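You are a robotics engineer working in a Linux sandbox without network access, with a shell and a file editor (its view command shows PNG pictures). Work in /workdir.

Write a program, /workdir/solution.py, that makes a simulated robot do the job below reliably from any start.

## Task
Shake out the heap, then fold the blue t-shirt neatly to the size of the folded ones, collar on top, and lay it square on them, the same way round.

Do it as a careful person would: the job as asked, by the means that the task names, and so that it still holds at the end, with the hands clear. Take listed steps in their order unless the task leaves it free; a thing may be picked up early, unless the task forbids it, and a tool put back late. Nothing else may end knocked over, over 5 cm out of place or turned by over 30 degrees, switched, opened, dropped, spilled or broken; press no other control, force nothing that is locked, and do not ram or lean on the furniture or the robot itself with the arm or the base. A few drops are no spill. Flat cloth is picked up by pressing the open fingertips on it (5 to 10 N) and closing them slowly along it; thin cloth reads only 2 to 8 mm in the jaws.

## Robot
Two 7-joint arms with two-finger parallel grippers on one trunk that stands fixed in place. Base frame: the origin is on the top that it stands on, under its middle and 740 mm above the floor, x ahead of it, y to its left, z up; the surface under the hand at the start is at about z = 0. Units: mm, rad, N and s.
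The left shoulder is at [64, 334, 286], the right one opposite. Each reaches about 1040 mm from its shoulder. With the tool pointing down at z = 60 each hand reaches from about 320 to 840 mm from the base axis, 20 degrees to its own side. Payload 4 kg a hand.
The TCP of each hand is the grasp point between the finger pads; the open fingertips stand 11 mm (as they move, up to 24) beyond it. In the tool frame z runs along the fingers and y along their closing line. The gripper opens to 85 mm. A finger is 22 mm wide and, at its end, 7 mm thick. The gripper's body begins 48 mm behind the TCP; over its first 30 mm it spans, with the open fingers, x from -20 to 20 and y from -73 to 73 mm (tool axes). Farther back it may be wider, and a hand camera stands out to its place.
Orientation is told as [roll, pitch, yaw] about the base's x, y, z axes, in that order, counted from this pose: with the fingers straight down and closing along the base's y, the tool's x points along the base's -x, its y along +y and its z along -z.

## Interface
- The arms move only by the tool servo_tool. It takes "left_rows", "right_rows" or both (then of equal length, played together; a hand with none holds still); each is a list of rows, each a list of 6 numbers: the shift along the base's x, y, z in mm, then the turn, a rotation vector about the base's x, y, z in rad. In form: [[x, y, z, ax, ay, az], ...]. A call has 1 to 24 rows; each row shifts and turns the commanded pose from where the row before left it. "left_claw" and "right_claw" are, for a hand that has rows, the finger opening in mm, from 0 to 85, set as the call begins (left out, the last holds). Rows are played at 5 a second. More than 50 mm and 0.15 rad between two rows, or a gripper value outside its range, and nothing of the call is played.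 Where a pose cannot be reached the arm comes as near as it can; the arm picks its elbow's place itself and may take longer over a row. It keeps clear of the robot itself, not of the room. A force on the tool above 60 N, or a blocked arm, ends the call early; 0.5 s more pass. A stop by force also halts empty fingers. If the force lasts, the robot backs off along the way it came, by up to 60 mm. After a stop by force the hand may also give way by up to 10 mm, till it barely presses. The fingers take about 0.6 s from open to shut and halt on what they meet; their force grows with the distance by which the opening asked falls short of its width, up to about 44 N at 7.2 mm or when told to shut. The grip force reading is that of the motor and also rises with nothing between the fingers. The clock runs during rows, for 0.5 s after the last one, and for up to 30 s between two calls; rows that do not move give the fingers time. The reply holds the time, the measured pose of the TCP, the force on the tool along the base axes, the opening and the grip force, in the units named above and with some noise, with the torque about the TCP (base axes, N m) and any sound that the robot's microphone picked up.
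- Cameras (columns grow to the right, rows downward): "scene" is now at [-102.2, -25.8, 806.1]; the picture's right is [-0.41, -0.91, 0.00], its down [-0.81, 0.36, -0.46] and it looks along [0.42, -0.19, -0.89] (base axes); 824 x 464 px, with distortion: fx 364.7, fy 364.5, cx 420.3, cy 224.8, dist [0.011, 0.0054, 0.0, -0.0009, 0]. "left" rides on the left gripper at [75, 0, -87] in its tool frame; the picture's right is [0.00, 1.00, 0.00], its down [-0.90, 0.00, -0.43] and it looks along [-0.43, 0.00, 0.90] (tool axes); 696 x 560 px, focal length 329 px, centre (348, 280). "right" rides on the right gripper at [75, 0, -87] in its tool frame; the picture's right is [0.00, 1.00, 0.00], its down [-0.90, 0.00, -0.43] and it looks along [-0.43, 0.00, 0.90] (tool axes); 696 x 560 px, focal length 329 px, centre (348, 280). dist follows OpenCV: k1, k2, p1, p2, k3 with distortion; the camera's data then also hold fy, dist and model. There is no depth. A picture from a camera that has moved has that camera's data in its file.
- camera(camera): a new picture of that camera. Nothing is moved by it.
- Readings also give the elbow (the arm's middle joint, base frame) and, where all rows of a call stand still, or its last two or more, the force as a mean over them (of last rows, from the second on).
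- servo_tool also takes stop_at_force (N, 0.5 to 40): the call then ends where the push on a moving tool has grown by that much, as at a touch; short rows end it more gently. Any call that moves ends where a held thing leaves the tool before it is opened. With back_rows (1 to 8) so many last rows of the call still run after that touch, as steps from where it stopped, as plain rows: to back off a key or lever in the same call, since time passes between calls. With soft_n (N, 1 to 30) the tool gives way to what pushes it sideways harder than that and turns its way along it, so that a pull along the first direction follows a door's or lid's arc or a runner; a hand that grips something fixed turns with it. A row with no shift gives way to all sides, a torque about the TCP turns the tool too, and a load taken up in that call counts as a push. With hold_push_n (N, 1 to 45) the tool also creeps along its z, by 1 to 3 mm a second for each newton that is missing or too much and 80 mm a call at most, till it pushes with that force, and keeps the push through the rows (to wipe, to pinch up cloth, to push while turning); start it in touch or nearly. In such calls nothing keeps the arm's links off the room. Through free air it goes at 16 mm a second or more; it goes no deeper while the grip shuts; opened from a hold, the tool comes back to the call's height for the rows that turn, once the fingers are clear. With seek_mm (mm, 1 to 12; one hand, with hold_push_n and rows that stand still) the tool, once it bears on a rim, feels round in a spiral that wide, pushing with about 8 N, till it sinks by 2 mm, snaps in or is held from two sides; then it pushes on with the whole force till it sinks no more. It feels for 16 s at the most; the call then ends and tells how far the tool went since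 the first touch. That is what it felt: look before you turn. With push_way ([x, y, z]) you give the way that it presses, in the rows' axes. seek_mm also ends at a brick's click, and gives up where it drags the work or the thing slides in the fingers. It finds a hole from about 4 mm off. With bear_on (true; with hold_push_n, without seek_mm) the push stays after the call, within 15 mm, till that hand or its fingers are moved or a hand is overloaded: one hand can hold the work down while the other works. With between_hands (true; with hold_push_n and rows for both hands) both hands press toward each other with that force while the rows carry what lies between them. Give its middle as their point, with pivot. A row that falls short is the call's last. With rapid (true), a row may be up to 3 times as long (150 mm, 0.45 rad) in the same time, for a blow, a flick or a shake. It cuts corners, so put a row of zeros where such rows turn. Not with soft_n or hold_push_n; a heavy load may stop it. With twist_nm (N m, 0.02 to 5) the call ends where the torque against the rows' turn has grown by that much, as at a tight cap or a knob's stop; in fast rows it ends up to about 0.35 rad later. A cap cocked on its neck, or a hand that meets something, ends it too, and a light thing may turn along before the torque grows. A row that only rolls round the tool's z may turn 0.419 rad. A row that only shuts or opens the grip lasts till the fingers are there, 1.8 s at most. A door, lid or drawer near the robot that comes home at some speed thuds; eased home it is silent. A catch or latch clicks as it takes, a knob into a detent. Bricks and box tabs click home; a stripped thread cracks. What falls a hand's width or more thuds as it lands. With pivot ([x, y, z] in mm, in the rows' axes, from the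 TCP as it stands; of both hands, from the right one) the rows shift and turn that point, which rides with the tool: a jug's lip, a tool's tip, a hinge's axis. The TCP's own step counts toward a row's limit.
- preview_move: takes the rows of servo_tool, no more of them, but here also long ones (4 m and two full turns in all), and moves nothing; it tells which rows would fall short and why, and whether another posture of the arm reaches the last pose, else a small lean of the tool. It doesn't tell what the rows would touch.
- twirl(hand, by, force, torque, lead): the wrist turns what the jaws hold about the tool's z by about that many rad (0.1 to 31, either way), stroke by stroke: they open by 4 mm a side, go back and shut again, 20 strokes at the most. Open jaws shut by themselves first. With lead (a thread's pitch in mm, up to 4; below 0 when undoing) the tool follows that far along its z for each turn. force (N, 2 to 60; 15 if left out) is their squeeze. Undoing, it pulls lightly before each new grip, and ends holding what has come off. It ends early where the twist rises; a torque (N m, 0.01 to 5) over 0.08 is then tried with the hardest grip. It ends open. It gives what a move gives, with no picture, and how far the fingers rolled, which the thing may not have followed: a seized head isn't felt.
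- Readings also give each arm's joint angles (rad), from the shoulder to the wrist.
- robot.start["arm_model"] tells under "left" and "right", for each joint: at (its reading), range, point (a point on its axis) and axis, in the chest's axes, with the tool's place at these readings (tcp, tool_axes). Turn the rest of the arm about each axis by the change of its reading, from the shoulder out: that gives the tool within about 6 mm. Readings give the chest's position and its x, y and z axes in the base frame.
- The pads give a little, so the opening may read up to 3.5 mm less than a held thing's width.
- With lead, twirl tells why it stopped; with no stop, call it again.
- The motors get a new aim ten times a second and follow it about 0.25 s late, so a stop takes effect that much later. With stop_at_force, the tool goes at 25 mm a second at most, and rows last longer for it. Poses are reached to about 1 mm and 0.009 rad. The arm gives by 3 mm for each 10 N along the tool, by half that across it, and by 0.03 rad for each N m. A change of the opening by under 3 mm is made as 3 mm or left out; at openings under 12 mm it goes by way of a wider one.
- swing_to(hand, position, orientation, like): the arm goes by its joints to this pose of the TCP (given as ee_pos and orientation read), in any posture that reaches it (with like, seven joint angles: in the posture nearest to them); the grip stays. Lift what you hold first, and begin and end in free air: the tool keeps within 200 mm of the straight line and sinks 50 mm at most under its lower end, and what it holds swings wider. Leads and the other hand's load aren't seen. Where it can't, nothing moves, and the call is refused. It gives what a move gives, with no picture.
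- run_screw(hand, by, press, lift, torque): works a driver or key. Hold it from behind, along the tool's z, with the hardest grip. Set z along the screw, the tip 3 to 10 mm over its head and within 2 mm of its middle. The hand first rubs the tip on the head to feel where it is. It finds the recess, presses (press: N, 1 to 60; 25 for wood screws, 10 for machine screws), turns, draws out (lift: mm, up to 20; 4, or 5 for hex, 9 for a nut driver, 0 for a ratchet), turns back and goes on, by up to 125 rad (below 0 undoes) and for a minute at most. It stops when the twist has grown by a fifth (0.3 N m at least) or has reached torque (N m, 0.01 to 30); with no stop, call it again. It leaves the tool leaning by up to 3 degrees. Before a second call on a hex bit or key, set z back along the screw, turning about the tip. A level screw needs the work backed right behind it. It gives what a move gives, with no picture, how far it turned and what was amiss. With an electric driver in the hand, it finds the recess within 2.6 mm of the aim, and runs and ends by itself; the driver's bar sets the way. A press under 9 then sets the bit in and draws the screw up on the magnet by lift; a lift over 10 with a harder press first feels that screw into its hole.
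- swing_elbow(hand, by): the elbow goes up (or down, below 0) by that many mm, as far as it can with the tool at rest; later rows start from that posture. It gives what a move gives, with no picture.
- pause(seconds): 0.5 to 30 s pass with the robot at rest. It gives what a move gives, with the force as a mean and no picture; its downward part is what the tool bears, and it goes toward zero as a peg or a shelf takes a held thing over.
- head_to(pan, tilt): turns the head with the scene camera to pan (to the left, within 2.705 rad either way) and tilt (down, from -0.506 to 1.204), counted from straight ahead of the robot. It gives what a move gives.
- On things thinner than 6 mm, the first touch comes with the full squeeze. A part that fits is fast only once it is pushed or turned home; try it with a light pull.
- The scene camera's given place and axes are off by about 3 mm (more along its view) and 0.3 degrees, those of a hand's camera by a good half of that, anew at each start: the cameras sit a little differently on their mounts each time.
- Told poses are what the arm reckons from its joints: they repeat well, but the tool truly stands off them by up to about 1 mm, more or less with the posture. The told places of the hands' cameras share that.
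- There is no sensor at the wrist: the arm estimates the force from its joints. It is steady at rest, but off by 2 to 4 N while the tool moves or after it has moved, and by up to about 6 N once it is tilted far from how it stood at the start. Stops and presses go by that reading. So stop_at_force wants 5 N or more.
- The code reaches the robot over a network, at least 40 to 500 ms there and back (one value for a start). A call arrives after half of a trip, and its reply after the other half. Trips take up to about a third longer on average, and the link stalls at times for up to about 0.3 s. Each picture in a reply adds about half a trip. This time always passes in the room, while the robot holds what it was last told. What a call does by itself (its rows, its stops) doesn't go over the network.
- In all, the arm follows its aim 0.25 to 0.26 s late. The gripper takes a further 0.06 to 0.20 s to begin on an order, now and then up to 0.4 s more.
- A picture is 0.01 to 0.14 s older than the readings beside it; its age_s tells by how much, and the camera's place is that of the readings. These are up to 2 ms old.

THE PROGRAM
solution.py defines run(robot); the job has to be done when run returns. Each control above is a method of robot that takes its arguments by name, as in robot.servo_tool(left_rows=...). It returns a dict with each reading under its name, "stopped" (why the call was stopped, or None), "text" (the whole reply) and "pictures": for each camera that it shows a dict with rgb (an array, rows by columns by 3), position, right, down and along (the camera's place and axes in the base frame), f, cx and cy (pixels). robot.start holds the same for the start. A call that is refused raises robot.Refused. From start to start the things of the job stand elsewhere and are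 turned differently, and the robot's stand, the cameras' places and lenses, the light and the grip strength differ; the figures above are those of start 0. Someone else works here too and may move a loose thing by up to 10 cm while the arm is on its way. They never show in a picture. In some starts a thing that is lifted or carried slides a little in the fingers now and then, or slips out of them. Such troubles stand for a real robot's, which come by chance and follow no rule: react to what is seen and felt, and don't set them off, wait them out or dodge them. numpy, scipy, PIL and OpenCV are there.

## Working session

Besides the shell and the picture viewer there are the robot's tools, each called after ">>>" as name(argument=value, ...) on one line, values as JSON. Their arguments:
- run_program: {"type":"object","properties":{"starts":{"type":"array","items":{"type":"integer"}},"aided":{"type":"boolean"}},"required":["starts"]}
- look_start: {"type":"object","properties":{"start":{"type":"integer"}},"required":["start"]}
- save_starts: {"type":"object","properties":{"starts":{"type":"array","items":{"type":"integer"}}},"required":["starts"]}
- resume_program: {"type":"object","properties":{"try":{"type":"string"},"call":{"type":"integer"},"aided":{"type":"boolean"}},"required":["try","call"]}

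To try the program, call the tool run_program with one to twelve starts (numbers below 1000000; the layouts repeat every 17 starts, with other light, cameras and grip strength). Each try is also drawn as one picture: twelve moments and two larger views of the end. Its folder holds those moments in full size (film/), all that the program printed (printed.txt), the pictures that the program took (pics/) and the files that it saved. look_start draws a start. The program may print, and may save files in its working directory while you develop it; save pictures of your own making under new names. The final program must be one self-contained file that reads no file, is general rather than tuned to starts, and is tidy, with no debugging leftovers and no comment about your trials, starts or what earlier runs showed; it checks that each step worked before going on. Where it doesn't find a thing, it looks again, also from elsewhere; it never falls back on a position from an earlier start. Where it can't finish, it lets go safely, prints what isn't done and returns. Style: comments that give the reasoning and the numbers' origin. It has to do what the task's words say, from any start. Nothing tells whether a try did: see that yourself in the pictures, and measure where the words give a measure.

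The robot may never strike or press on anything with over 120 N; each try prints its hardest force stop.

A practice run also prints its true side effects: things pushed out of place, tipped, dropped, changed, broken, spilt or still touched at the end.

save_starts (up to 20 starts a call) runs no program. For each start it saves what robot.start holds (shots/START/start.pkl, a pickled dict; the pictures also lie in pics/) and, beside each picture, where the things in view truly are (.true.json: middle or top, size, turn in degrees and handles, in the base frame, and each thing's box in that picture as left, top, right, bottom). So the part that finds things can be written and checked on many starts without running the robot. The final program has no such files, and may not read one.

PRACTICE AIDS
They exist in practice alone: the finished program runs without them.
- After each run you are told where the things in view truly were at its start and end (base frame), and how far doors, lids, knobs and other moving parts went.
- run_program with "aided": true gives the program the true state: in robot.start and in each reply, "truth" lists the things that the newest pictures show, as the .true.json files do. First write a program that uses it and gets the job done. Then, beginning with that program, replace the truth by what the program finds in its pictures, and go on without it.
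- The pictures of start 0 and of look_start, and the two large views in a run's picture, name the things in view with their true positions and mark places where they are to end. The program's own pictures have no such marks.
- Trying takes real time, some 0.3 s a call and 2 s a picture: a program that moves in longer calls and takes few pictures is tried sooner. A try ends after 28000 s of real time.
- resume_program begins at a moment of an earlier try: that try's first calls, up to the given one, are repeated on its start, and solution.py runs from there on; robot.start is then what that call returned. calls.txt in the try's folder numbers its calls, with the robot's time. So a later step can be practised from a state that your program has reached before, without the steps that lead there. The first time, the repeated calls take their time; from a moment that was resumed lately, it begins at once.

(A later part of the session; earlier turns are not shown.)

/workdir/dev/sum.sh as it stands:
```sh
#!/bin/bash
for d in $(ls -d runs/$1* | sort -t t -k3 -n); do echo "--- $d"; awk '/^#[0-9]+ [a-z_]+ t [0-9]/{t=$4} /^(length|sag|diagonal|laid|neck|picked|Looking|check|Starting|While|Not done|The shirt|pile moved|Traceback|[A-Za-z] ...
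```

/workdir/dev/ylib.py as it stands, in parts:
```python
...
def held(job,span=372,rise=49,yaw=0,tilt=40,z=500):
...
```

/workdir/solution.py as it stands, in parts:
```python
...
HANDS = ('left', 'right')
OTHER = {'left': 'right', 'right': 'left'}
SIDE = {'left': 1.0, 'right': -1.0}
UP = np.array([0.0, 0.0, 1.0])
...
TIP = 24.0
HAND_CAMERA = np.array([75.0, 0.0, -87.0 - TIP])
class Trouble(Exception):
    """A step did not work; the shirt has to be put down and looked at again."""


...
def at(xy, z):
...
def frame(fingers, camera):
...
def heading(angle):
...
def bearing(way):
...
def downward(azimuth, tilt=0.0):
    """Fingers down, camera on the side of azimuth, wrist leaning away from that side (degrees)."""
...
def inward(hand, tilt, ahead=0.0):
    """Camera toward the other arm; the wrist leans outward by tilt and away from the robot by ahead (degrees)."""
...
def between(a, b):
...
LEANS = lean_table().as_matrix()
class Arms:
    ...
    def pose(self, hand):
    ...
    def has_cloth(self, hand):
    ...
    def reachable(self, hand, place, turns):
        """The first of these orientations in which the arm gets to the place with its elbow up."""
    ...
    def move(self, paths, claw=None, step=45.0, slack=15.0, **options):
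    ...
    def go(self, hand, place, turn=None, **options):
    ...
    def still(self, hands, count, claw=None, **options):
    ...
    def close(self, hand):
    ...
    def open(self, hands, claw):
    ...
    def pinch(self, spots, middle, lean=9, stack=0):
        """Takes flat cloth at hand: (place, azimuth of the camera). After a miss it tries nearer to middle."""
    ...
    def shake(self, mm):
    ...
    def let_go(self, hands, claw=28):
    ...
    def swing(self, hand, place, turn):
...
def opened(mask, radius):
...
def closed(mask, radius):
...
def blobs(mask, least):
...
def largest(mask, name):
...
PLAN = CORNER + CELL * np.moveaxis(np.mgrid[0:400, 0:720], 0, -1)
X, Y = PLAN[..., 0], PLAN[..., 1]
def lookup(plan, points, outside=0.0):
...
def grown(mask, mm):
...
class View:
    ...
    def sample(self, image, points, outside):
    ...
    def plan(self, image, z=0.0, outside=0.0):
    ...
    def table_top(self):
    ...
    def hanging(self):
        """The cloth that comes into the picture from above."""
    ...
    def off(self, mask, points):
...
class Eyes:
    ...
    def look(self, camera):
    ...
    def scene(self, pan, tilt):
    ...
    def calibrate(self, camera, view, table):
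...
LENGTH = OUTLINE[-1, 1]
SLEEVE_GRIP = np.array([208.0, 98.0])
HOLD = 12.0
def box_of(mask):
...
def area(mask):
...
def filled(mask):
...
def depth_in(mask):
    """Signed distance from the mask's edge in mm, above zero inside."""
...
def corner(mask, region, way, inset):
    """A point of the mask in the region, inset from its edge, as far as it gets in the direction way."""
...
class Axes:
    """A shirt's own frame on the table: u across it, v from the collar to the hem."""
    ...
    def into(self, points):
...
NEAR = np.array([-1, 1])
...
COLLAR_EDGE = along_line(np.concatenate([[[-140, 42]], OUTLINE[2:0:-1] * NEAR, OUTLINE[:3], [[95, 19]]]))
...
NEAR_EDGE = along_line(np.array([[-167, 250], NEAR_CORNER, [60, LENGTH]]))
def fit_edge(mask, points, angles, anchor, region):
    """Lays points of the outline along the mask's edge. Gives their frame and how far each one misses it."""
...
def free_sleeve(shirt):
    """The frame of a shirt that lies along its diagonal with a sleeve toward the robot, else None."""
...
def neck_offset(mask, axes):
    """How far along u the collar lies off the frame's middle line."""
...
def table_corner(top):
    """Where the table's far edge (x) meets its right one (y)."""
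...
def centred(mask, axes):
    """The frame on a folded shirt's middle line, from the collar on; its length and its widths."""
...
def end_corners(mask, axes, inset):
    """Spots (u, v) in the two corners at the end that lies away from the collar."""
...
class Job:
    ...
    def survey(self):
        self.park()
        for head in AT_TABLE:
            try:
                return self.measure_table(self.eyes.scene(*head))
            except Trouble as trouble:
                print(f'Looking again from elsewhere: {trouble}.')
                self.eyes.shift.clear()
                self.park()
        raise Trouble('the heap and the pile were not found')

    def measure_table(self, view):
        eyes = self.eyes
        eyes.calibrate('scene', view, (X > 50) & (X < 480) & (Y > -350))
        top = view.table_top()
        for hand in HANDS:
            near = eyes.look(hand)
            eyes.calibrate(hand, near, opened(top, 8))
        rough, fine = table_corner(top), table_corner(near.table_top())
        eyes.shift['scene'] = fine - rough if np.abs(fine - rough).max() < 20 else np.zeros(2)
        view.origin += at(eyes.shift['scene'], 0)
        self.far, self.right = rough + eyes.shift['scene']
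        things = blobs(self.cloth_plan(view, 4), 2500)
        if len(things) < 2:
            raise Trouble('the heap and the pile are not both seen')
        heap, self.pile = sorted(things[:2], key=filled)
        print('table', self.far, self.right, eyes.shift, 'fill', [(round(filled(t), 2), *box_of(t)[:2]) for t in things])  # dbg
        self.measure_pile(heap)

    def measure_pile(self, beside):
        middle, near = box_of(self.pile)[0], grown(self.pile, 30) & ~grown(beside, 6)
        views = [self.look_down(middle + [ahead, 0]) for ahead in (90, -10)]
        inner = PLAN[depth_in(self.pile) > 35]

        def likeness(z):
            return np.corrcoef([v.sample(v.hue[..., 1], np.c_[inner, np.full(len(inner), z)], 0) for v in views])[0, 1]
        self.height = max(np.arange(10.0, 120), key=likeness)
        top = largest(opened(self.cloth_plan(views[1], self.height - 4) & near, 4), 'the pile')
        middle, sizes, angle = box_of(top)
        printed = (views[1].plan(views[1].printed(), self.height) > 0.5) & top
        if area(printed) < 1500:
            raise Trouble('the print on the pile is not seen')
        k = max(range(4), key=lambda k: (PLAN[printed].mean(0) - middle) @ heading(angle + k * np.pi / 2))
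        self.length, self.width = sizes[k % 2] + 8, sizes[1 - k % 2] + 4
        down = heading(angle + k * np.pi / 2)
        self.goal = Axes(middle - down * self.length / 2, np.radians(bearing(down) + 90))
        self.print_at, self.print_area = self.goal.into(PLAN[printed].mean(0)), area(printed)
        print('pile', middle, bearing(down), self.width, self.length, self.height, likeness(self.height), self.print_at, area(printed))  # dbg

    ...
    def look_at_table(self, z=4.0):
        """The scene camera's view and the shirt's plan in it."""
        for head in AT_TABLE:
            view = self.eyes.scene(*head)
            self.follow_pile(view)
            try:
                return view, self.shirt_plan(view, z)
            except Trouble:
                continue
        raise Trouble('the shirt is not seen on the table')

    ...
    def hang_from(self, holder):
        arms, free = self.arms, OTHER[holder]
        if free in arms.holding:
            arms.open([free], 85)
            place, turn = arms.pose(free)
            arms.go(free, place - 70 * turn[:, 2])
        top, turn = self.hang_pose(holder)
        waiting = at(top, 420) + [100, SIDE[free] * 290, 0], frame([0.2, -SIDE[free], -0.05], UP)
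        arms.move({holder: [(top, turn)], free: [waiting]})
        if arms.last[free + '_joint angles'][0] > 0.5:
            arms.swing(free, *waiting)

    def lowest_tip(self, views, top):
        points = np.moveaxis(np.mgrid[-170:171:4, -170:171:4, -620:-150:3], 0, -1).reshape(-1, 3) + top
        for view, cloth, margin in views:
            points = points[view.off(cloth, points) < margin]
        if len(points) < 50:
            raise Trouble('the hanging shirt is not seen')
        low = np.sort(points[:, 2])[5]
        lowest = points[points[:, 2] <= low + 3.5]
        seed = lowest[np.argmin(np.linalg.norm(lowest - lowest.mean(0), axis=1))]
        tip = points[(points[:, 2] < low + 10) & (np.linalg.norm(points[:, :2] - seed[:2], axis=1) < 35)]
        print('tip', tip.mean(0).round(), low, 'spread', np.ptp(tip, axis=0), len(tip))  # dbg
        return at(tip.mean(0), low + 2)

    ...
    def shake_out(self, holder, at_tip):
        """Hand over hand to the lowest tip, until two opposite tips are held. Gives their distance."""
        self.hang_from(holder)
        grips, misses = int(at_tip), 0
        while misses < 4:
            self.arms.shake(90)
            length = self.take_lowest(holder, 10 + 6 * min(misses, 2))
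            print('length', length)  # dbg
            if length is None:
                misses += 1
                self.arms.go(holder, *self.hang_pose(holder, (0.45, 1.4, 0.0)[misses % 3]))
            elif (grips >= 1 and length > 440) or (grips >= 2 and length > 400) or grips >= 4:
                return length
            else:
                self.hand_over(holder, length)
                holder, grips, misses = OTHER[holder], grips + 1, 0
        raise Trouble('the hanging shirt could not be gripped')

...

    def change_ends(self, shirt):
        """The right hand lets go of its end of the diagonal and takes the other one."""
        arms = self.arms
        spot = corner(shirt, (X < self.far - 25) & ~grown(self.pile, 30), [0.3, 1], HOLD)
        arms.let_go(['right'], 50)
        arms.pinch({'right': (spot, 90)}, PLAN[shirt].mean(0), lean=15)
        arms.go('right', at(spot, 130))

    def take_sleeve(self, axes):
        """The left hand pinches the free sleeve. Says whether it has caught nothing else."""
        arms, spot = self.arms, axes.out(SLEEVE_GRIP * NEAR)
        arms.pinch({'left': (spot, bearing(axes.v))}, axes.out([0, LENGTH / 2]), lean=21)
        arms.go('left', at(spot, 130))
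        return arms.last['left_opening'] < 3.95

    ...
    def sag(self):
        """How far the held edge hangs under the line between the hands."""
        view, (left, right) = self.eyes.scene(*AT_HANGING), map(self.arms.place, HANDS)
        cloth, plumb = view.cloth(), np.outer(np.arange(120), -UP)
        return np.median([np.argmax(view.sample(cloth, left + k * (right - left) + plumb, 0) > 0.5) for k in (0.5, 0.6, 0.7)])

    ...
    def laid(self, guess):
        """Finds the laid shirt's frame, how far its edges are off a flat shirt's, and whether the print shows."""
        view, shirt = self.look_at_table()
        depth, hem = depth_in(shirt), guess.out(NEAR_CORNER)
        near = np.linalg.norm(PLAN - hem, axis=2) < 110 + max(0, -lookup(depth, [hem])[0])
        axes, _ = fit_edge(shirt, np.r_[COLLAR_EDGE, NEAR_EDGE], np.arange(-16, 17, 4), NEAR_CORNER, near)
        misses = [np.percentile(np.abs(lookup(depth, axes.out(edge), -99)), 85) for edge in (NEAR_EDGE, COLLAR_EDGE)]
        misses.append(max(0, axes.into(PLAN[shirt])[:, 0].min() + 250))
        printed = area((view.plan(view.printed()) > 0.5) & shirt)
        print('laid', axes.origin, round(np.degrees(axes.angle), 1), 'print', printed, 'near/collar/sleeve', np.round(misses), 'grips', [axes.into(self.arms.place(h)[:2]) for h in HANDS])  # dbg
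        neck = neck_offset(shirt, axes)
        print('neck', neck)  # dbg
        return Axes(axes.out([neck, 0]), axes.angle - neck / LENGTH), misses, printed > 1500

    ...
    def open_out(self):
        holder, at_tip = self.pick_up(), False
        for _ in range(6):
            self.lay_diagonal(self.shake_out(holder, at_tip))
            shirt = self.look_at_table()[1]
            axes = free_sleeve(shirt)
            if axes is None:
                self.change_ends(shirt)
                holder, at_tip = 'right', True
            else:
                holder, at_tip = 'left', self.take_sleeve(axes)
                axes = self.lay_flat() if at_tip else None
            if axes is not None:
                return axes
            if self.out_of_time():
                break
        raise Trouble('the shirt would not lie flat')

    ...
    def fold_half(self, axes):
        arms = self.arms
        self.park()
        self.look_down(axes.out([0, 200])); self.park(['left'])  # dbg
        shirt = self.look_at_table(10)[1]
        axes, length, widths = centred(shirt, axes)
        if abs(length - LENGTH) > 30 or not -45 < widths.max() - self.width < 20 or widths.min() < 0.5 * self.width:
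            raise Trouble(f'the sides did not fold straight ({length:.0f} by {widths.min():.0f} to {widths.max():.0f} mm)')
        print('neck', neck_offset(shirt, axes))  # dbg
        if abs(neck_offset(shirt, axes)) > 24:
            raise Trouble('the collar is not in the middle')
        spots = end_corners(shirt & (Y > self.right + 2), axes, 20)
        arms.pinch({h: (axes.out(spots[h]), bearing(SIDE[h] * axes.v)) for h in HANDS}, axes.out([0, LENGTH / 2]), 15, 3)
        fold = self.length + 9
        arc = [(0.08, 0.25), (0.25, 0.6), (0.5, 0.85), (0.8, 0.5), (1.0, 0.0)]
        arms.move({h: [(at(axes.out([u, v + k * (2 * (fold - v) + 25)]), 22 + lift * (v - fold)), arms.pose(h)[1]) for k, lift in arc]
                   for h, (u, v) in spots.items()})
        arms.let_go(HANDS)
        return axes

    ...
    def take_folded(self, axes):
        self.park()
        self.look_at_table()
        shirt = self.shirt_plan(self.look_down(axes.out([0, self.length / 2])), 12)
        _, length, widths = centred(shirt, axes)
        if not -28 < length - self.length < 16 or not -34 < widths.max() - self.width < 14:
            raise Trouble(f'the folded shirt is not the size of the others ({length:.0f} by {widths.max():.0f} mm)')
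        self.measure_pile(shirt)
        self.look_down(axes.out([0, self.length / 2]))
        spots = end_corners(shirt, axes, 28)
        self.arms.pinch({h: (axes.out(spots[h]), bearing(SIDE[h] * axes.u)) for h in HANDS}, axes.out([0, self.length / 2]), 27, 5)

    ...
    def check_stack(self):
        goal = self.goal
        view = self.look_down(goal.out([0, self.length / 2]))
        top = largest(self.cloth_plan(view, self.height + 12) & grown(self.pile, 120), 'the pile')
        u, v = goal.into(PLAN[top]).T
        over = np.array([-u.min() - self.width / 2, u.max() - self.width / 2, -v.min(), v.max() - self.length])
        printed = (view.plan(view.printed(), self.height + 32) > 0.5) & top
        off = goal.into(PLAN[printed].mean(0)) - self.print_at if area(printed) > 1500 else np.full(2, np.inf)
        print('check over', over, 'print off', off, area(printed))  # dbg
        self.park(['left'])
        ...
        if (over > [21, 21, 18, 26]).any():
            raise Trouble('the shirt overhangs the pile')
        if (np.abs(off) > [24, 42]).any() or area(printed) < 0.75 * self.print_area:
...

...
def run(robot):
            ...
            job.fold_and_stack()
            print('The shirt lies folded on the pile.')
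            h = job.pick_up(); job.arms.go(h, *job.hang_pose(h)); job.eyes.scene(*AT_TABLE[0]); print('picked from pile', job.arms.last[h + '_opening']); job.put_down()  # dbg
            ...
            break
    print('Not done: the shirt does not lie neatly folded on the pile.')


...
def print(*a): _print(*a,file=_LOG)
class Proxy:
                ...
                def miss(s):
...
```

```bash
cd /workdir && cat > src/c_job.py <<'EOF'
# ---------------------------------------------------------------------------------------------- The job

AT_TABLE = [(-0.2, 1.05), (0.15, 1.0), (-0.5, 1.1)]     # pan and tilt: at the table's middle, left and right
AT_HANGING = (-0.15, 0.7)
# Here the hands hide neither heap nor pile from the head, and their own cameras see the table.
PARK = {'left': np.array([470.0, 330.0, 330.0]), 'right': np.array([470.0, -480.0, 330.0])}
# Once the cloth is gathered in the jaws, the hem's grip is this far from the shirt's middle line, and the
# sleeve's is farther by RISE. With the left hand higher by as much, the shirt hangs square.
HEM_GRIP = 148.0
RISE = 49.0
# Each long crease is aimed this far inside the pile's edge, since the cloth bulges round it. At the hem
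# (right hand) it is more, because that end spreads while the package hangs and must stay out of sight.
TAPER = {'left': 15, 'right': 44}
# The far flap is folded from a taut hold and the near one from a slack one, which shifts the strip away
# from the robot. Both creases are set back by this much.
SETBACK = {'left': 22, 'right': 11}
ATTEMPTS = 8
PATIENCE = 2000     # s, about five times what the job takes; after that no new attempt is begun
PATIENCE = 900  # dbg


class Job:
    def __init__(self, robot):
        self.robot = robot
        self.arms = Arms(robot)
        self.eyes = Eyes(robot)
        self.far = self.right = None                    # the table's edges
        self.pile = self.goal = None                    # the pile's plan, and its frame from the collar on
        self.width = self.length = self.height = None   # the pile's size
        self.print_at = self.print_area = None          # the print on its top shirt

    def out_of_time(self):
        return self.arms.last['time_s'] > PATIENCE

    def park(self, hands=HANDS):
        for hand in hands:
            self.arms.swing(hand, PARK[hand], inward(hand, 20))

    # Looking

    def look_down(self, spot):
        """The left hand's view from 440 above a spot, where a folded shirt fits in beside the fingers."""
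        turn = inward('left', 10)
        self.arms.go('left', at(spot, 440) - turn @ HAND_CAMERA, turn)
        return self.eyes.look('left')

    def survey(self):
        for head in AT_TABLE:
            self.park()
            try:
                self.measure_table(self.eyes.scene(*head))
                return
            except FAULTS as fault:
                print(f'Looking again from elsewhere: {fault}.')
                self.eyes.shift.clear()
        raise Trouble('the heap and the pile were not found')

    def measure_table(self, view):
        """Learns the table's hue in each camera, finds its edges, and tells the pile from the heap."""
        eyes = self.eyes
        eyes.calibrate('scene', view, (X > 50) & (X < 480) & (Y > -350))
        top = view.table_top()
        near = {hand: eyes.look(hand) for hand in HANDS}
        for hand in HANDS:
            eyes.calibrate(hand, near[hand], opened(top, 8))
        # The head's camera is up to 10 mm off on the table; the right hand sees the same corner from close by.
        rough, fine = table_corner(top), table_corner(near['right'].table_top())
        eyes.shift['scene'] = fine - rough if np.abs(fine - rough).max() < 20 else np.zeros(2)
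        view.origin += at(eyes.shift['scene'], 0)
        self.far, self.right = rough + eyes.shift['scene']
        things = blobs(self.cloth_plan(view, 4), 2500)
        if len(things) < 2:
            raise Trouble('the heap and the pile are not both seen')
        # The pile is the one that fills its rectangle better.
        heap, self.pile = sorted(things[:2], key=filled)
        print('table', self.far, self.right, eyes.shift, 'fill', [(round(filled(t), 2), *box_of(t)[:2]) for t in things])  # dbg
        self.measure_pile(heap)

    def measure_pile(self, shirt):
        """Measures the pile from above, leaving out the loose shirt beside it."""
        middle, near = box_of(self.pile)[0], grown(self.pile, 30) & ~grown(shirt, 6)
        views = [self.look_down(middle + [ahead, 0]) for ahead in (90, -10)]
        inner = PLAN[depth_in(self.pile) > 35]

        def likeness(z):
            points = np.c_[inner, np.full(len(inner), z)]
            return np.corrcoef([view.sample(view.hue[..., 1], points, 0) for view in views])[0, 1]

        # At the pile's height the print falls on the same place in both views.
        self.height = max(np.arange(10.0, 120), key=likeness)
        top = largest(opened(self.cloth_plan(views[1], self.height - 4) & near, 4), 'the pile')
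        middle, sizes, angle = box_of(top)
        printed = (views[1].plan(views[1].printed(), self.height) > 0.5) & top
        if area(printed) < 1500:
            raise Trouble('the print on the pile is not seen')
        # The print lies below the neckline, which puts it off the middle toward the fold.
        k = max(range(4), key=lambda k: (PLAN[printed].mean(0) - middle) @ heading(angle + k * np.pi / 2))
        down = heading(angle + k * np.pi / 2)
        # The rounded rims reach a few mm beyond the top that is seen.
        self.length, self.width = sizes[k % 2] + 8, sizes[1 - k % 2] + 4
        self.goal = Axes(middle - down * self.length / 2, np.radians(bearing(down) + 90))
        self.print_at, self.print_area = self.goal.into(PLAN[printed].mean(0)), area(printed)
        print('pile', middle, bearing(down), self.width, self.length, self.height, likeness(self.height), self.print_at, area(printed))  # dbg

    def cloth_plan(self, view, z):
        """All blue cloth on the table or held just beyond its edges, taken to be z high."""
        blue = opened(view.plan(view.blue, z, -1) > 0, 2)
        return ndimage.binary_fill_holes(closed(blue, 2)) & (Y > self.right - 80) & (X < self.far + 180)

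    def shirt_plan(self, view, z):
        return largest(opened(self.cloth_plan(view, z) & ~grown(self.pile, 8), 3), 'the shirt')

    def follow_pile(self, view):
        """Takes over the pile's new place if someone has moved it, which may be by up to 100 mm."""
        middle, sizes, _ = box_of(self.pile)
        for thing in blobs(self.cloth_plan(view, 4), 8000):
            place, size, _ = box_of(thing)
            alike = np.abs(np.sort(size) - np.sort(sizes)).max() < 15 and filled(thing) > 0.8
            if alike and 15 < np.linalg.norm(place - middle) < 130:
                self.pile = thing
                print('pile moved', place)  # dbg

    def look_at_table(self, z=4.0):
        """The head's view and the shirt's plan in it."""
        for head in AT_TABLE:
            view = self.eyes.scene(*head)
            self.follow_pile(view)
            try:
                return view, self.shirt_plan(view, z)
            except Trouble:
                continue
        raise Trouble('the shirt is not seen on the table')

    def in_the_clear(self):
        """Where a hand can press on the table: off its edges, the pile and the robot's foot."""
        return (X > 135) & (X < self.far - 25) & (Y > self.right + 20) & ~grown(self.pile, 35)

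    # Shaking out

    def pick_up(self):
        """Takes the shirt by its middle, from the table or else from the pile. Says with which hand."""
        arms = self.arms
        try:
            shirt = self.look_at_table(30)[1] & self.in_the_clear()
        except Trouble:
            shirt = np.zeros_like(self.pile)
        depth = depth_in(shirt)
        on_table = shirt.any() and depth.max() > HOLD
        spot = PLAN[blobs(depth > 0.8 * depth.max(), 1)[0]].mean(0) if on_table else box_of(self.pile)[0]
        # On the pile only the top 15 mm of the 40 of a folded shirt are entered, so nothing under it is caught.
        floor = 0 if on_table else self.height + 25
        hand = 'right' if spot[1] < 0 else 'left'
        turn = arms.reachable(hand, at(spot, floor + 15), inward(hand, 0, 20) @ LEANS)
        arms.go(hand, at(spot, 250) + [120, 0, 0], turn, claw=50)
        # A heap (under half of the flat shirt's area) is gripped as high as can be, to catch few layers.
        for z in (60, 35, 12) if on_table and area(shirt) < 80000 else ():
            arms.go(hand, at(spot, z), turn, claw=50)
            if arms.close(hand):
                break
            arms.open([hand], 50)
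        else:
            arms.pinch({hand: (spot, -90 * SIDE[hand])}, spot + [20, 0], floor=floor)
        arms.go(hand, at(spot, floor + 250) + [60, 0, 0])
        return hand

    def hang_pose(self, hand, ahead=0.45):
        """Over the table, so that a slip drops the shirt there, and high enough to reach in under 600 mm of it."""
        return np.array([min(400.0, self.far - 120), -40.0, 855.0]), frame([ahead, -0.87 * SIDE[hand], -0.2], UP)

    def hang_from(self, holder):
        """One hand holds the shirt up; the other lets go and waits beside its lower end."""
        arms, free = self.arms, OTHER[holder]
        if free in arms.holding:
            arms.open([free], 85)
            place, turn = arms.pose(free)
            arms.go(free, place - 70 * turn[:, 2])
        top, turn = self.hang_pose(holder)
        waiting = at(top, 420) + [100, SIDE[free] * 290, 0], frame([0.2, -SIDE[free], -0.05], UP)
        arms.move({holder: [(top, turn)], free: [waiting]})
        # With its first joint turned so far, the arm's elbow has dropped and would get in the way.
        if arms.last[free + '_joint angles'][0] > 0.5:
            arms.swing(free, *waiting)

    def lowest_tip(self, views, top):
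        """Of the space under the hand, keeps what is cloth in all the views, and gives its lowest point."""
        points = np.moveaxis(np.mgrid[-170:171:4, -170:171:4, -620:-150:3], 0, -1).reshape(-1, 3) + top
        for view, cloth, margin in views:
            points = points[view.off(cloth, points) < margin]
        if len(points) < 50:
            raise Trouble('the hanging shirt is not seen')
        # The five lowest points may be strays. Of two equally low tips, one is taken and not the air between.
        low = np.sort(points[:, 2])[5]
        lowest = points[points[:, 2] <= low + 3.5]
        seed = lowest[np.argmin(np.linalg.norm(lowest - lowest.mean(0), axis=1))]
        tip = points[(points[:, 2] < low + 10) & (np.linalg.norm(points[:, :2] - seed[:2], axis=1) < 35)]
        print('tip', tip.mean(0).round(), low, 'spread', np.ptp(tip, axis=0), len(tip))  # dbg
        return at(tip.mean(0), low + 2)

    def take_lowest(self, holder, depth):
        """The free hand grips the lowest tip, depth above its end. Gives the hanging length; None for a miss."""
        arms, eyes, free = self.arms, self.eyes, OTHER[holder]
        top, turn = arms.place(holder), frame([-0.3, -SIDE[free], 0.05], UP)
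        way, views = turn[:, 2], []

        def look_from(place):
            # The camera rides above the fingers; level with the tip it sees no other cloth behind it.
            arms.go(free, place - 62 * UP, turn, claw=85)
            view = eyes.look(free)
            views.insert(0, (view, view.hanging(), 1.5))

        # The head's view gives the rough height; two views from the side, 140 mm apart, give the place.
        head = eyes.scene(*AT_HANGING)
        sheet = np.moveaxis(np.mgrid[0:1, -100:101:5, -620:-150:4], 0, -1).reshape(-1, 3) + top
        seen = sheet[head.off(head.hanging(), sheet) < 1]
        if len(seen) < 20:
            raise Trouble('the hanging shirt is not seen')
        for ahead in (135, -5):
            look_from(at(top, np.sort(seen[:, 2])[3] + 20) + [ahead, 190 * SIDE[free], 0])
        # By now the shirt has stopped swinging. The head's camera is the less exact, so it gets more margin.
        head = eyes.scene(*AT_HANGING)
        views.append((head, head.cloth(), 8))
        look_from(self.lowest_tip(views, top) - 105 * at(way, 0))
        grasp = self.lowest_tip(views, top) + depth * UP + (TIP + 3) * way
        arms.move({free: [(grasp - 90 * way, turn), (grasp, turn)]}, step=30)
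        if not arms.close(free):
            arms.open([free], 85)
            arms.go(free, grasp - 150 * way)
            return None
        return top[2] - grasp[2]

    def hand_over(self, old, length):
        """Brings the hands level and apart, with the cloth slack, so that it falls clear of the hand that opens."""
        new = OTHER[old]
        span = max(0.7 * length, 200) - 40
        level = at(self.hang_pose(new)[0], 620) + [0, SIDE[new] * 0.3 * span, 0]
        aside = level + [0, SIDE[old] * span, -40]
        self.arms.move({new: [(level, frame([0.2, -SIDE[new], -0.2], UP))],
                        old: [(aside, frame([0.4, -SIDE[old], -0.5], UP))]})
        self.hang_from(new)

    def shake_out(self, holder, at_tip):
        """Shakes and goes hand over hand to the lowest tip, until opposite tips are held. Gives their distance."""
        self.hang_from(holder)
        grips, misses = int(at_tip), 0
        while misses < 4:
            self.arms.shake(90)
            length = self.take_lowest(holder, 10 + 6 * min(misses, 2))
            print('length', length)  # dbg
            if length is None:
                # The next try grips deeper, with the shirt turned.
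                misses += 1
                self.arms.go(holder, *self.hang_pose(holder, (0.45, 1.4, 0.0)[misses % 3]))
            # The diagonal is 550 mm, less what the grips gather; a shirt that hangs under 440 is still doubled.
            elif (grips >= 1 and length > 440) or (grips >= 2 and length > 400) or grips >= 4:
                return length
            else:
                self.hand_over(holder, length)
                holder, grips, misses = OTHER[holder], grips + 1, 0
        raise Trouble('the hanging shirt could not be gripped')

    def lay_diagonal(self, length):
        """Spreads the two tips, shakes, and draws the shirt over the table, away from the robot.

        What hangs trails behind and so comes to lie nearest the robot. Only the right hand keeps its hold.
        """
        arms, span = self.arms, np.clip(length - 22, 220, 505)
        # The left end stays half the diagonal clear of the pile, as far as the table's right edge allows.
        middle = np.clip(Y[self.pile].min() - 275, self.right + 195, self.right + 265)

        def both(x, z, tilt, ahead=0):
            # The left hand stays above the pile's height.
            return {h: [([x, middle + SIDE[h] * span / 2, max(z, 60 * SIDE[h])], inward(h, tilt, ahead))]
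                    for h in HANDS}

        arms.move(both(420, 485, 55))
        arms.shake(70)
        end = self.far - 85
        start = max(end - 330, 200)
        legs = both(start, 365, 45, 15), both(start + 50, 250, 40), both(end, 20, 35)
        arms.move({h: sum((leg[h] for leg in legs), []) for h in HANDS})
        arms.let_go(['left'], 50)
        self.park(['left'])

    def take_sleeve(self, axes):
        """The left hand pinches the free sleeve. Says whether it has caught nothing else."""
        arms, spot = self.arms, axes.out(SLEEVE_GRIP * NEAR)
        arms.pinch({'left': (spot, bearing(axes.v))}, axes.out([0, LENGTH / 2]), lean=21)
        arms.go('left', at(spot, 130))
        # A gathered sleeve reads under 4 mm; with more, the body lay under it.
        return arms.last['left_opening'] < 3.95

    def take_other_tip(self, shirt, hand, way):
        """Lets go, and with this hand takes the shirt's farthest tip in the direction way."""
        arms, spot = self.arms, corner(shirt, self.in_the_clear(), way, HOLD)
        arms.let_go(['right'], 50)
        self.park(['right'])
        arms.pinch({hand: (spot, -90 * SIDE[hand])}, PLAN[shirt].mean(0), lean=15)
        arms.go(hand, at(spot, 130))

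    # Laying flat: the left hand holds a sleeve and the right one the hem corner of the same side

    def sag(self):
        """How far the held edge hangs under the line between the hands."""
        view, (left, right) = self.eyes.scene(*AT_HANGING), map(self.arms.place, HANDS)
        cloth, plumb = view.cloth(), np.outer(np.arange(120), -UP)
        return np.median([np.argmax(view.sample(cloth, left + k * (right - left) + plumb, 0) > 0.5)
                          for k in (0.5, 0.6, 0.7)])

    def hold_side(self, span, twist):
        """Holds the shirt up, spreads the hands till its edge is nearly taut, and shakes it. Gives the span.

        Turning the left hand by twist (degrees) keeps the held sleeve from rolling the shoulder in.
        """
        arms = self.arms

        def spread():
            # At a height of 500 the shirt, 420 wide from the grips to the other sleeve's tip, hangs free.
            return {'left': [([380, span - 335, 500 + RISE], downward(twist - 90, 8))],
                    'right': [([380, -335, 500], inward('right', 25))]}

        # The hands rise first and spread afterwards, so that they never pull against each other.
        arms.move({h: [([380, arms.place(h)[1], path[0][0][2] - 170], inward(h, 20))] + path
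                   for h, path in spread().items()})
        for _ in range(3):
            sag = self.sag()
            print('sag', sag, span)  # dbg
            if sag < 20:
                break
            # An edge that sags in a V is longer than its span by 2 sag^2 / span.
            span += min(3 + 2 * sag ** 2 / span, 25)
            arms.move(spread())
        arms.shake(60)
        print('sag', self.sag(), span)  # dbg
        return span

    def lay_side(self, span, twist, brush):
        """Lowers the hanging shirt onto the table while drawing it away from the robot, and looks at it.

        With brush, the lower sleeve is first dragged over the table once, which turns it out if it is tucked in.
        """
        # The shirt lies between the pile and the table's right edge.
        collar = min(Y[self.pile].min() - 10, self.right + LENGTH + 45)
        foot = np.clip(self.far - 360, 165, 200)
        # Each station is the hands' x, and how much of the shirt has reached the table by then.
        stations = [(150, -28), (160, 30), (300, 45), (300, -28)] * brush
        stations += [(90, -28), (105, 10), (foot, 40), (foot + 155, 190), (foot + 245, 300)]
        # The right hand, with its wrist leaning outward, cannot come as near the trunk as the left one.
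        nearest, places = {'left': 90, 'right': 195}, {}
        for h in HANDS:
            drop = HEM_GRIP + RISE * (h == 'left') + SLEEVE_TIP[0]
            places[h] = np.array([(max(x, nearest[h]), collar - SLEEVE_GRIP[1], drop - down)
                                  for x, down in stations + [(foot + drop - 46, drop - 16)]])
        # The right hand's y keeps the distance between the hands, and so the edge taut, all the way.
        offset = ((places['left'] - places['right']) ** 2).sum(1)
        places['right'][:, 1] -= np.sqrt(span ** 2 + RISE ** 2 - offset)
        paths = {'left': [(p, downward(twist - 90, 8)) for p in places['left'][:-1]],
                 'right': [(p, inward('right', 20)) for p in places['right'][:-1]]}
        self.arms.move({h: paths[h] + [(places[h][-1], inward(h, 16, -9))] for h in HANDS})
        return self.laid(Axes([foot + 230, collar - 15], 0))

    def laid(self, guess):
        """The laid shirt's frame, whether its print shows, and how far it is off a flat shirt.

        The three misses are those of the near side with the hem, of the collar end, and of the near sleeve,
        which has to reach out to within 22 mm of its flat length.
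        """
        view, shirt = self.look_at_table()
        depth, hem = depth_in(shirt), guess.out(HEM_CORNER * NEAR)
        near = np.linalg.norm(PLAN - hem, axis=2) < 110 + max(0, -lookup(depth, [hem])[0])
        axes, _ = fit_edge(shirt, np.r_[COLLAR_EDGE, NEAR_EDGE], np.arange(-16, 17, 4), HEM_CORNER * NEAR, near)
        misses = [np.percentile(np.abs(lookup(depth, axes.out(edge), -99)), 85) for edge in (NEAR_EDGE, COLLAR_EDGE)]
        misses.append(max(0, axes.into(PLAN[shirt])[:, 0].min() + SLEEVE_TIP[0] - 22))
        # The print covers 8000 mm2; a fifth of it is enough to tell the front.
        front = area((view.plan(view.printed()) > 0.5) & shirt) > 1500
        print('laid', axes.origin, round(np.degrees(axes.angle), 1), 'print', front, 'near/collar/sleeve', np.round(misses), 'grips', [axes.into(self.arms.place(h)[:2]) for h in HANDS])  # dbg
        # The collar is what has to end in the middle, so the middle line is drawn through it.
        neck = neck_offset(shirt, axes)
        print('neck', neck)  # dbg
        return Axes(axes.out([neck, 0]), axes.angle - neck / LENGTH), front, misses

    def pull_straight(self, axes):
        """Drags the laid shirt till it is taut across and square, with room to fold inside the far edge."""
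        arms = self.arms
        ends = axes.out([[0, 0], [0, LENGTH]])[:, 0]
        goal = Axes([max(self.far - 20 - self.width / 2, ends.max()), axes.origin[1]], 0)
        spots = {h: axes.into(arms.place(h)[:2]) for h in HANDS}
        spots = {h: goal.out([max(u, HEM_GRIP + RISE * (h == 'left') - 10), v]) for h, (u, v) in spots.items()}
        # With the hands over 110 beyond the edge, the far crease would be off the table.
        over = max(0, max(x for x, _ in spots.values()) - self.far - 110)
        arms.move({h: [(at(spots[h] - [over, 0], 16), None)] for h in HANDS})
        return self.laid(goal)

    def take_near_side(self, axes, at_tip):
        """Pinches the near hem corner and the near sleeve: at its tip to fold, on its top edge to lift."""
        shirt = self.look_at_table()[1] & (Y > self.right + 2)
        v = axes.into(PLAN)[..., 1]
        upper, outward = v < LENGTH / 2 - 10, -axes.u - 0.3 * axes.v
        sleeve = upper & (X > 135)
        spots = {'left': corner(shirt, sleeve, outward, 14), 'right': corner(shirt, v > 300, axes.v - axes.u, HOLD)}
        if not at_tip:
            # The grip goes 195 from the collar's corner; the pinch gathers the cloth from there to SLEEVE_GRIP.
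            tip = corner(shirt, upper, outward, 3)
            back = np.clip(np.linalg.norm(axes.into(tip) - COLLAR_CORNER * NEAR) - 195, 18, 44)
            ring = np.abs(np.linalg.norm(PLAN - tip, axis=2) - back) < 3
            spots['left'] = corner(shirt, sleeve & ring, -axes.v, 11)
        self.arms.pinch({h: (spots[h], bearing(SIDE[h] * axes.v)) for h in HANDS}, axes.out([0, 300]),
                        lean=9 if at_tip else 21)
        print('near', {h: axes.into(self.arms.place(h)[:2]) for h in HANDS})  # dbg

    def turn_over(self, axes):
        """Drops the far side inside the table's edge and takes the near one. Gives a span that is still slack."""
        arms = self.arms
        arms.move({h: [(arms.place(h) + [-25, 0, 55], None), ([self.far - 65, arms.place(h)[1], 55], None)]
                   for h in HANDS})
        arms.let_go(HANDS, 50)
        self.take_near_side(axes, False)
        # On the flat shirt the two grips are 370 apart.
        return np.clip(np.linalg.norm(arms.place('left') - arms.place('right')), 300, 368)

    def lay_flat(self):
        """Lays the shirt and turns it over until it lies flat on its front. Gives its frame.

        It is turned over at least once, since only grips taken on flat cloth are exact enough to fold with.
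        If it does not come flat, it is left hanging from both hands and None is returned.
        """
        span = 350.0
        for turns in range(5):
            for twist, brush in ((25, False), (45, True)):
                span = self.hold_side(span, twist)
                axes, front, (side, collar, sleeve) = self.lay_side(span, twist, brush)
                ready = turns and not front and side < 20 and abs(np.degrees(axes.angle)) < 8
                # A second lay with the same grips helps against a tucked sleeve or a rolled shoulder only.
                if side > 45 or (sleeve < 40 and not (ready and collar > 16)):
                    break
            if ready and collar < 20:
                axes, _, (side, collar, sleeve) = self.pull_straight(axes)
                # Half of the 25 mm that the folded shirt may be off is allowed here.
                if max(side, collar) < 12 + turns and sleeve < 45:
                    return axes
            # Turning over mends small faults. With large ones the corners are not where they seem to be.
            if side > 45 or collar > 100 or turns - front >= 3:
                break
            span = self.turn_over(axes)
        self.hold_side(span, 0)
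        return None

    def open_out(self):
        """From a heap to a shirt that lies flat on its front and is held by its far side. Gives its frame."""
        holder, at_tip, swapped = self.pick_up(), False, False
        for _ in range(6):
            self.lay_diagonal(self.shake_out(holder, at_tip))
            shirt = self.look_at_table()[1]
            axes = free_sleeve(shirt)
            # Spread along its diagonal, the shirt covers 70000 mm2 or more. If it does and shows no sleeve
            # where one should be, the right hand has the sleeve's end and needs the hem's.
            swapped = axes is None and not swapped and area(shirt) > 66000
            holder, at_tip = 'right' if swapped else 'left', True
            if axes is None:
                self.take_other_tip(shirt, holder, [0.3, 1] if swapped else [-1, 0])
            elif not self.take_sleeve(axes):
                at_tip = False
            elif (axes := self.lay_flat()) is not None:
                return axes
            if self.out_of_time():
                break
        raise Trouble('the shirt would not lie flat')

    # Folding

    def fold_side(self, axes, side):
        """Carries the held sleeve and hem corner over the crease on that side of u (1 is far, -1 near)."""
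        arms, paths = self.arms, {}
        for h in HANDS:
            start = flat = axes.into(arms.place(h)[:2])
            if h == 'left':
                # However the sleeve lies now, it is landed as if it sloped down by 35 degrees, and 22 mm
                # lower still, so that the folded shoulder stays below the collar.
                root = COLLAR_CORNER * [side, 1]
                flat = root + np.linalg.norm(start - root) * heading(np.radians(35)) * [side, 1] + [0, 22]
            flap = side * (flat[0] + SETBACK[h]) - (self.width / 2 - TAPER[h])
            # The crease's round takes up 10 mm of cloth.
            land = flat - [side * (2 * flap - 10), 0]
            # The hands keep their sideways lean. The arc is lower than the flap is long, so nothing is dragged.
            lean = -np.degrees(np.arcsin(arms.pose(h)[1][1, 2])) * SIDE[h]
            ahead = 0 if side > 0 else 28
            print('fold', side, h, start, land)  # dbg
            paths[h] = [(at(axes.out(start + k * (land - start)), 14 + lift * flap), inward(h, lean, ahead * k))
                        for k, lift in ((0.2, 0.45), (0.5, 0.7), (0.8, 0.45), (1.0, 0.0))]
        arms.move(paths, step=30)
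        arms.let_go(HANDS)

    def fold_half(self, axes):
        """Checks the strip that the two side folds have left, and folds its hem up. Gives its frame."""
        arms = self.arms
        self.park()
        shirt = self.look_at_table(10)[1]
        axes, length, widths = centred(shirt, axes)
        # The strip may be narrow, since it spreads by 15 to 20 mm when it is folded again and stacked.
        if abs(length - LENGTH) > 30 or not -45 < widths.max() - self.width < 20 or widths.min() < self.width / 2:
            raise Trouble(f'the sides did not fold straight ({length:.0f} by {widths.min():.0f} to '
                          f'{widths.max():.0f} mm)')
        print('neck', neck_offset(shirt, axes))  # dbg
        if abs(neck_offset(shirt, axes)) > 24:
            raise Trouble('the collar is not in the middle')
        spots = end_corners(shirt & (Y > self.right + 2), axes, 20)
        arms.pinch({h: (axes.out(spots[h]), bearing(SIDE[h] * axes.v)) for h in HANDS}, axes.out([0, LENGTH / 2]),
                   lean=15, floor=3)
        # The thick fold's round takes up 9 mm. The hem is landed 25 short, so that it stays behind the collar.
        fold = self.length + 9
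        arc = [(0.08, 0.25), (0.25, 0.6), (0.5, 0.85), (0.8, 0.5), (1.0, 0.0)]
        arms.move({h: [(at(axes.out([u, v + k * (2 * (fold - v) + 25)]), 22 + lift * (v - fold)), arms.pose(h)[1])
                       for k, lift in arc] for h, (u, v) in spots.items()})
        arms.let_go(HANDS)
        return axes

    # Stacking

    def take_folded(self, axes):
        """Checks the package's size, measures the pile afresh, and pinches the package at its fold."""
        self.park()
        self.look_at_table()
        middle = axes.out([0, self.length / 2])
        shirt = self.shirt_plan(self.look_down(middle), 12)
        _, length, widths = centred(shirt, axes)
        # These are the 25 mm allowed either way, less the 10 mm that the package grows when it is stacked.
        if not -28 < length - self.length < 16 or not -34 < widths.max() - self.width < 14:
            raise Trouble(f'the folded shirt is not the size of the others ({length:.0f} by {widths.max():.0f} mm)')
        self.measure_pile(shirt)
        shirt = self.shirt_plan(self.look_down(middle), 12)
        spots = end_corners(shirt, axes, 28)
        self.arms.pinch({h: (axes.out(spots[h]), bearing(SIDE[h] * axes.u)) for h in HANDS}, middle, lean=27, floor=5)

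    def stack(self, axes):
        """Lifts the package by its fold, hangs its collar end over the pile's, and lays it down toward the fold."""
        arms, goal = self.arms, self.goal
        across = (arms.place('right') - arms.place('left')) * [0.5, 0.5, 0]
        turns = {h: arms.pose(h)[1] for h in HANDS}
        # At this height of the hands the collar just touches the pile.
        hang = self.height + self.length - 15
        # The hands get no nearer the trunk than x = 175. They end with the held fold over the pile's.
        first, last = max(-12, 175 - goal.origin[0]), self.length - HOLD + 1
        # Turned over end for end, the package's u runs against the pile's.
        turned = np.radians(bearing(-goal.u) - bearing(across))
        lifted = (arms.place('left') + across)[:2] - 60 * axes.v
        over_pile = goal.out([0, 370 - goal.origin[0]])
        # Each station is the hands' middle, their height, the share of the turn done, and their lean in degrees.
        stations = [(lifted, 110, 0, 0), (lifted, hang + 30, 0, 0)]
        stations += [(lifted + k * (over_pile - lifted), hang + 40, k, 15 * k) for k in (0.25, 0.5, 0.75, 1)]
        stations += [(goal.out([0, first]), hang + 15, 1, 30), (goal.out([0, last]), self.height + 15, 1, 30)]
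        paths = {h: [] for h in HANDS}
        for middle, z, k, lean in stations:
            spin = Rotation.from_rotvec(at(goal.u, 0) * np.radians(lean)) * Rotation.from_rotvec(UP * k * turned)
            for h in HANDS:
                place = at(middle, z) - SIDE[h] * spin.apply(across) * [1, 1, 0]
                paths[h].append((place, spin.as_matrix() @ turns[h]))
        # The break between the two moves lets the package stop swinging.
        arms.move({h: path[:-1] for h, path in paths.items()})
        arms.move({h: path[-1:] for h, path in paths.items()}, step=25)
        arms.let_go(HANDS)
        self.park()

    def check_stack(self):
        """Compares the stack's outline and its print, from above, with those of the pile before."""
        goal = self.goal
        view = self.look_down(goal.out([0, self.length / 2]))
        self.park(['left'])
        # The laid shirt is widest about 12 above the pile, and its print lies about 32 above it.
        top = largest(self.cloth_plan(view, self.height + 12) & grown(self.pile, 120), 'the pile')
        printed = (view.plan(view.printed(), self.height + 32) > 0.5) & top
        u, v = goal.into(PLAN[top]).T
        over = np.array([-u.min() - self.width / 2, u.max() - self.width / 2, -v.min(), v.max() - self.length])
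        print('check over', over, 'print off', goal.into(PLAN[printed].mean(0)) - self.print_at, area(printed))  # dbg
        # Edges and size may be 25 mm off. The pile's rounded fold adds 5 mm to what is seen at that end.
        if (over > [21, 21, 18, 26]).any() or np.ptp(u) - self.width > 25 or np.ptp(v) - self.length > 29:
            raise Trouble('the shirt overhangs the pile')
        # The outline cannot show a shirt that lies short of an edge or is turned under; the print does. On the
        # loose shirt it is 20 mm nearer the collar than on the folded ones.
        if area(printed) < 0.75 * self.print_area:
            raise Trouble('the shirt does not lie smooth and front up on the pile')
        if (np.abs(goal.into(PLAN[printed].mean(0)) - self.print_at + [0, 20]) > [24, 22]).any():
            raise Trouble('the shirt does not lie square on the pile')

    def fold_and_stack(self):
        axes = self.open_out()
        self.fold_side(axes, 1)
        self.take_near_side(axes, True)
        self.fold_side(axes, -1)
        axes = self.fold_half(axes)
        self.take_folded(axes)
        self.stack(axes)
        self.check_stack()

    # Giving up an attempt

    def lower_held(self):
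        """Brings what is held over the clear middle of the table and lowers it; an empty hand stays aside."""
        arms = self.arms
        arms.still(HANDS, 2)
        arms.holding = {h for h in arms.holding if arms.has_cloth(h)}
        if not arms.holding:
            return
        arms.move({h: [(at(arms.place(h), max(arms.place(h)[2], 280)), None)] for h in HANDS}, slack=80)
        paths = {}
        for h in HANDS:
            aside, low = (110 * (len(arms.holding) - 1), 80) if h in arms.holding else (330, 330)
            spot = [self.far - 190, -150 + SIDE[h] * aside]
            heights = (max(arms.place(h)[2], 330) if h in arms.holding else low, low)
            paths[h] = [(at(spot, z), inward(h, 30)) for z in heights]
        arms.move(paths, slack=400)

    def put_down(self):
        """Puts down whatever is held, lets go and parks. A fault on the way does not keep it from letting go."""
        arms = self.arms
        for _ in range(3):
            try:
                self.lower_held()
                break
            except (Trouble, self.robot.Refused) as fault:
                print(f'While putting the shirt down: {fault}.')
        arms.open(HANDS, 50)
        for hand in HANDS:
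            try:
                arms.go(hand, at(arms.place(hand), max(arms.place(hand)[2], 250)), slack=80)
            except (Trouble, self.robot.Refused) as fault:
                print(f'While lifting the {hand} hand: {fault}.')
        for hand in HANDS:
            try:
                self.park([hand])
            except (Trouble, self.robot.Refused) as fault:
                print(f'While parking the {hand} hand: {fault}.')


def run(robot):
    job, faults = Job(robot), (*FAULTS, robot.Refused)
    try:
        job.survey()
    except faults as fault:
        print(f'Not done: {fault}; the heap has not been touched.')
        return
    for _ in range(ATTEMPTS):
        try:
            job.fold_and_stack()
            print('The shirt lies folded on the pile.')
            return
        except faults as fault:
            print(f'This attempt is given up: {fault}.')
            job.put_down()
        if job.out_of_time():
            break
    print('Not done: the shirt does not lie neatly folded on the pile.')
EOF
python3 --version; sed -i 's/change_ends/take_other_tip/' dev/stages.txt; sed -i 's/|Starting|/|Starting|This attempt|/' dev/sum.sh
cat > dev/final.py <<'EOF'
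import glob
src=''.join(open(f).read() for f in sorted(glob.glob('/workdir/src/*.py')))
out=''.join(l for l in src.splitlines(True) if not l.rstrip().endswith('# dbg'))
compile(out,'s','exec'); open('/workdir/solution.py','w').write(out); print('final built',len(out.splitlines()),'lines; longest',max(map(len,out.splitlines())))
EOF
python3 dev/final.py; python3 dev/dry.py 038_start106 2>&1 | tail -40 | cut -c1-200
```

```text
Python 3.13.15
final built 1213 lines; longest 118
table 550.0 -432.0 {'scene': array([  4., -10.])} fill [(np.float64(0.91), array([333.7, 250.8]), array([226. , 257.1])), (np.float64(0.78), array([ 242.9, -222.7]), array([184. , 188.7]))]
pile [329.4 253.9] -6.009010314941426 214.93983459472656 241.34239196777344 37.0 0.9988460887649088 [ -8.1 154.9] 8740.0
tip [441.  10. 411.] 405.95742409978686 spread [20. 64. 12.] 170
tip [443.  14. 418.] 411.95742409978686 spread [32. 64.  9.] 232
length 429.70841484226565
tip [423. -30. 385.] 378.9679382194836 spread [24. 64. 12.] 216
tip [423. -30. 385.] 378.9679382194836 spread [24. 64. 12.] 216
length 462.70841484226565
Traceback (most recent call last):
  File "/workdir/dev/dry.py", line 26, in <module>
    run(r); print(r.t)
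    ~~~^^^
  File "<string>", line 1222, in run
  File "<string>", line 1164, in fold_and_stack
  File "/workdir/dev/dry.py", line 11, in g
    try: return f(self,*a,**k)
                ~^^^^^^^^^^^^^
  File "<string>", line 1032, in open_out
  File "<string>", line 706, in look_at_table
  File "<string>", line 402, in scene
  File "<string>", line 395, in look
  File "/workdir/dev/dry.py", line 17, in cam
    if stage[-1]=="open_out": stage.append("take_sleeve"); x=cam(camera); stage.pop(); return x
                                                             ~~~^^^^^^^^
  File "/workdir/dev/dry.py", line 24, in cam
    return {'pictures':{camera:pic(lastpic[key])}}
                                   ~~~~~~~^^^^^
KeyError: ('take_sleeve', 'scene')
```

```bash
cd /workdir && wc -l src/*.py; python3 dev/dry.py 037_start85 2>&1 | tail -40 | cut -c1-200; sed -i 's/if stage\[-1\]=="open_out": stage/if stage[-1]=="open_out" and not any(f[1]=="open_out" for f in files): stage/' dev/dry.py;  python3 dev/dry.py 038_start106 2>&1 | tail -12 | cut -c1-200; python3 -m pyflakes solution.py 2>&1 | head
```

```text
  420 src/a_core.py
  160 src/b_shape.py
  650 src/c_job.py
 1230 total
tip [397.  33. 577.] 570.9623355944979 spread [32. 44.  9.] 168
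length 270.7084148422657
tip [471. -49. 358.] 351.9831454840803 spread [24. 64. 12.] 161
tip [471. -49. 358.] 351.9831454840803 spread [24. 64.  9.] 155
length 489.70841484226565
diagonal 1.7453538 [288.7 -14.3] 46.10099695404081 103780.0
sag 4.0 350.0
sag 5.0 350.0
laid [441.   88.2] -0.2 print True near/collar/sleeve [13. 11.  0.] grips [array([170.4,  90.5]), array([122.8, 440.7])]
neck -20
near {'left': array([-202.7,  130.1]), 'right': array([-139.4,  459.1])}
sag 18.0 335.01269975801654
sag 18.0 335.01269975801654
laid [418.5 104. ] -0.3 print False near/collar/sleeve [ 9. 11.  0.] grips [array([192.9, 106. ]), array([145.5, 441.3])]
neck -6
laid [417.3 105.4] 0.4 print False near/collar/sleeve [ 8. 11.  0.] grips [array([200.5, 111.1]), array([146.7, 445.5])]
neck -2
fold 1 left [202.  111.9] [-57.  127.1]
fold 1 right [146.9 446.1] [-32.8 446.1]
   r 9 [ 278. -373.   29.] fingers [ -1.  54. -84.] q [-0.8  0.7  0.   2.3 -0.7  0.6  3.1] sw -0 gap 246 LIMIT [7] e 0.00
   r 3 [ 278. -373.   29.] fingers [ -1.  54. -84.] q [-0.8  0.7  0.   2.3 -0.7  0.6  3.1] sw -0 gap 273 LIMIT [7] e 0.00
   r 3 [ 278. -373.   29.] fingers [ -1.  54. -84.] q [-0.8  0.7  0.   2.3 -0.7  0.6  3.1] sw -0 gap 273 LIMIT [7] e 0.00
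near {'left': array([-239.4,  132.1]), 'right': array([-142.6,  464.3])}
fold -1 left [-239.4  132.1] [  3.4 151.2]
fold -1 right [-142.6  464.3] [-15.5 464.3]
outline v 9.0 487.0 
   near [ -94.  -96.  -98. -101. -101. -101. -103. -103. -104. -102. -100.  -98.  -96.  -95.  -93.  -89.  -87.  -85.  -82.  -80.  -76.] 
   far  [90. 90. 90. 90. 93. 93. 93. 95. 94. 92. 90. 86. 82. 77. 79. 79. 79. 79. 80. 80. 78.]
neck 0
corners {'left': array([-56.5, 461.6]), 'right': array([ 63.6, 449.6])}
outline v -12.0 222.0 
   near [-75. -77. -81. -84. -88. -86. -88. -91. -93.] 
   far  [101. 101. 103. 103. 102. 102. 102. 101. 101.]
pile [382.7 306.8] 8.13010311126709 215.84921264648438 241.06239318847656 31.0 0.9991118811818868 [ -7.5 154.7] 8840.0
corners {'left': array([-62.9, 201.5]), 'right': array([ 73.3, 209.5])}
   l 22 [250. 368. 291.] fingers [-35. -51. -79.] q [ 0.4  0.4  1.3  1.9 -0.3  1.8  2.3] sw -27 gap 93 LIMIT [] e 0.00
   r 22 [274. 211. 290.] fingers [-53.  38. -76.] q [ 0.5  0.8 -0.6  1.2 -0.3  1.3  0.7] sw -26 gap 93 LIMIT [] e 0.00
check over [-1.4  0.3 -0.3  9.9] print off [ -8.1 -28. ] 8484.0
The shirt lies folded on the pile.
187.60000000000005
neck -10
corners {'left': array([-65.5, 460.6]), 'right': array([ 67.6, 455.2])}
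outline v -13.0 223.0 
   near [ -88.  -91.  -94.  -97.  -97. -100. -101. -100.  -97.] 
   far  [ 90.  94.  95.  96.  97.  98.  99.  98. 100.]
pile [329.5 254.4] -5.856010437011729 213.87338256835938 240.88092041015625 38.0 0.9990289674676648 [ -8.3 153.9] 8728.0
corners {'left': array([-72. , 204.9]), 'right': array([ 72.6, 208.5])}
   l 24 [383. 333. 325.] fingers [-26. -43. -86.] q [ 0.3  0.4  0.9  1.6 -0.5  1.8  2.2] sw -20 gap 98 LIMIT [] e 0.00
   r 24 [366. 167. 324.] fingers [-19.  48. -86.] q [ 0.5  0.5 -0.5  1.3 -0.3  1.1  0.6] sw -17 gap 98 LIMIT [] e 0.00
check over [1.2 5.6 1.6 7.9] print off [  4.7 -20.8] 8000.0
The shirt lies folded on the pile.
264.0
python3.13: No module named pyflakes
```

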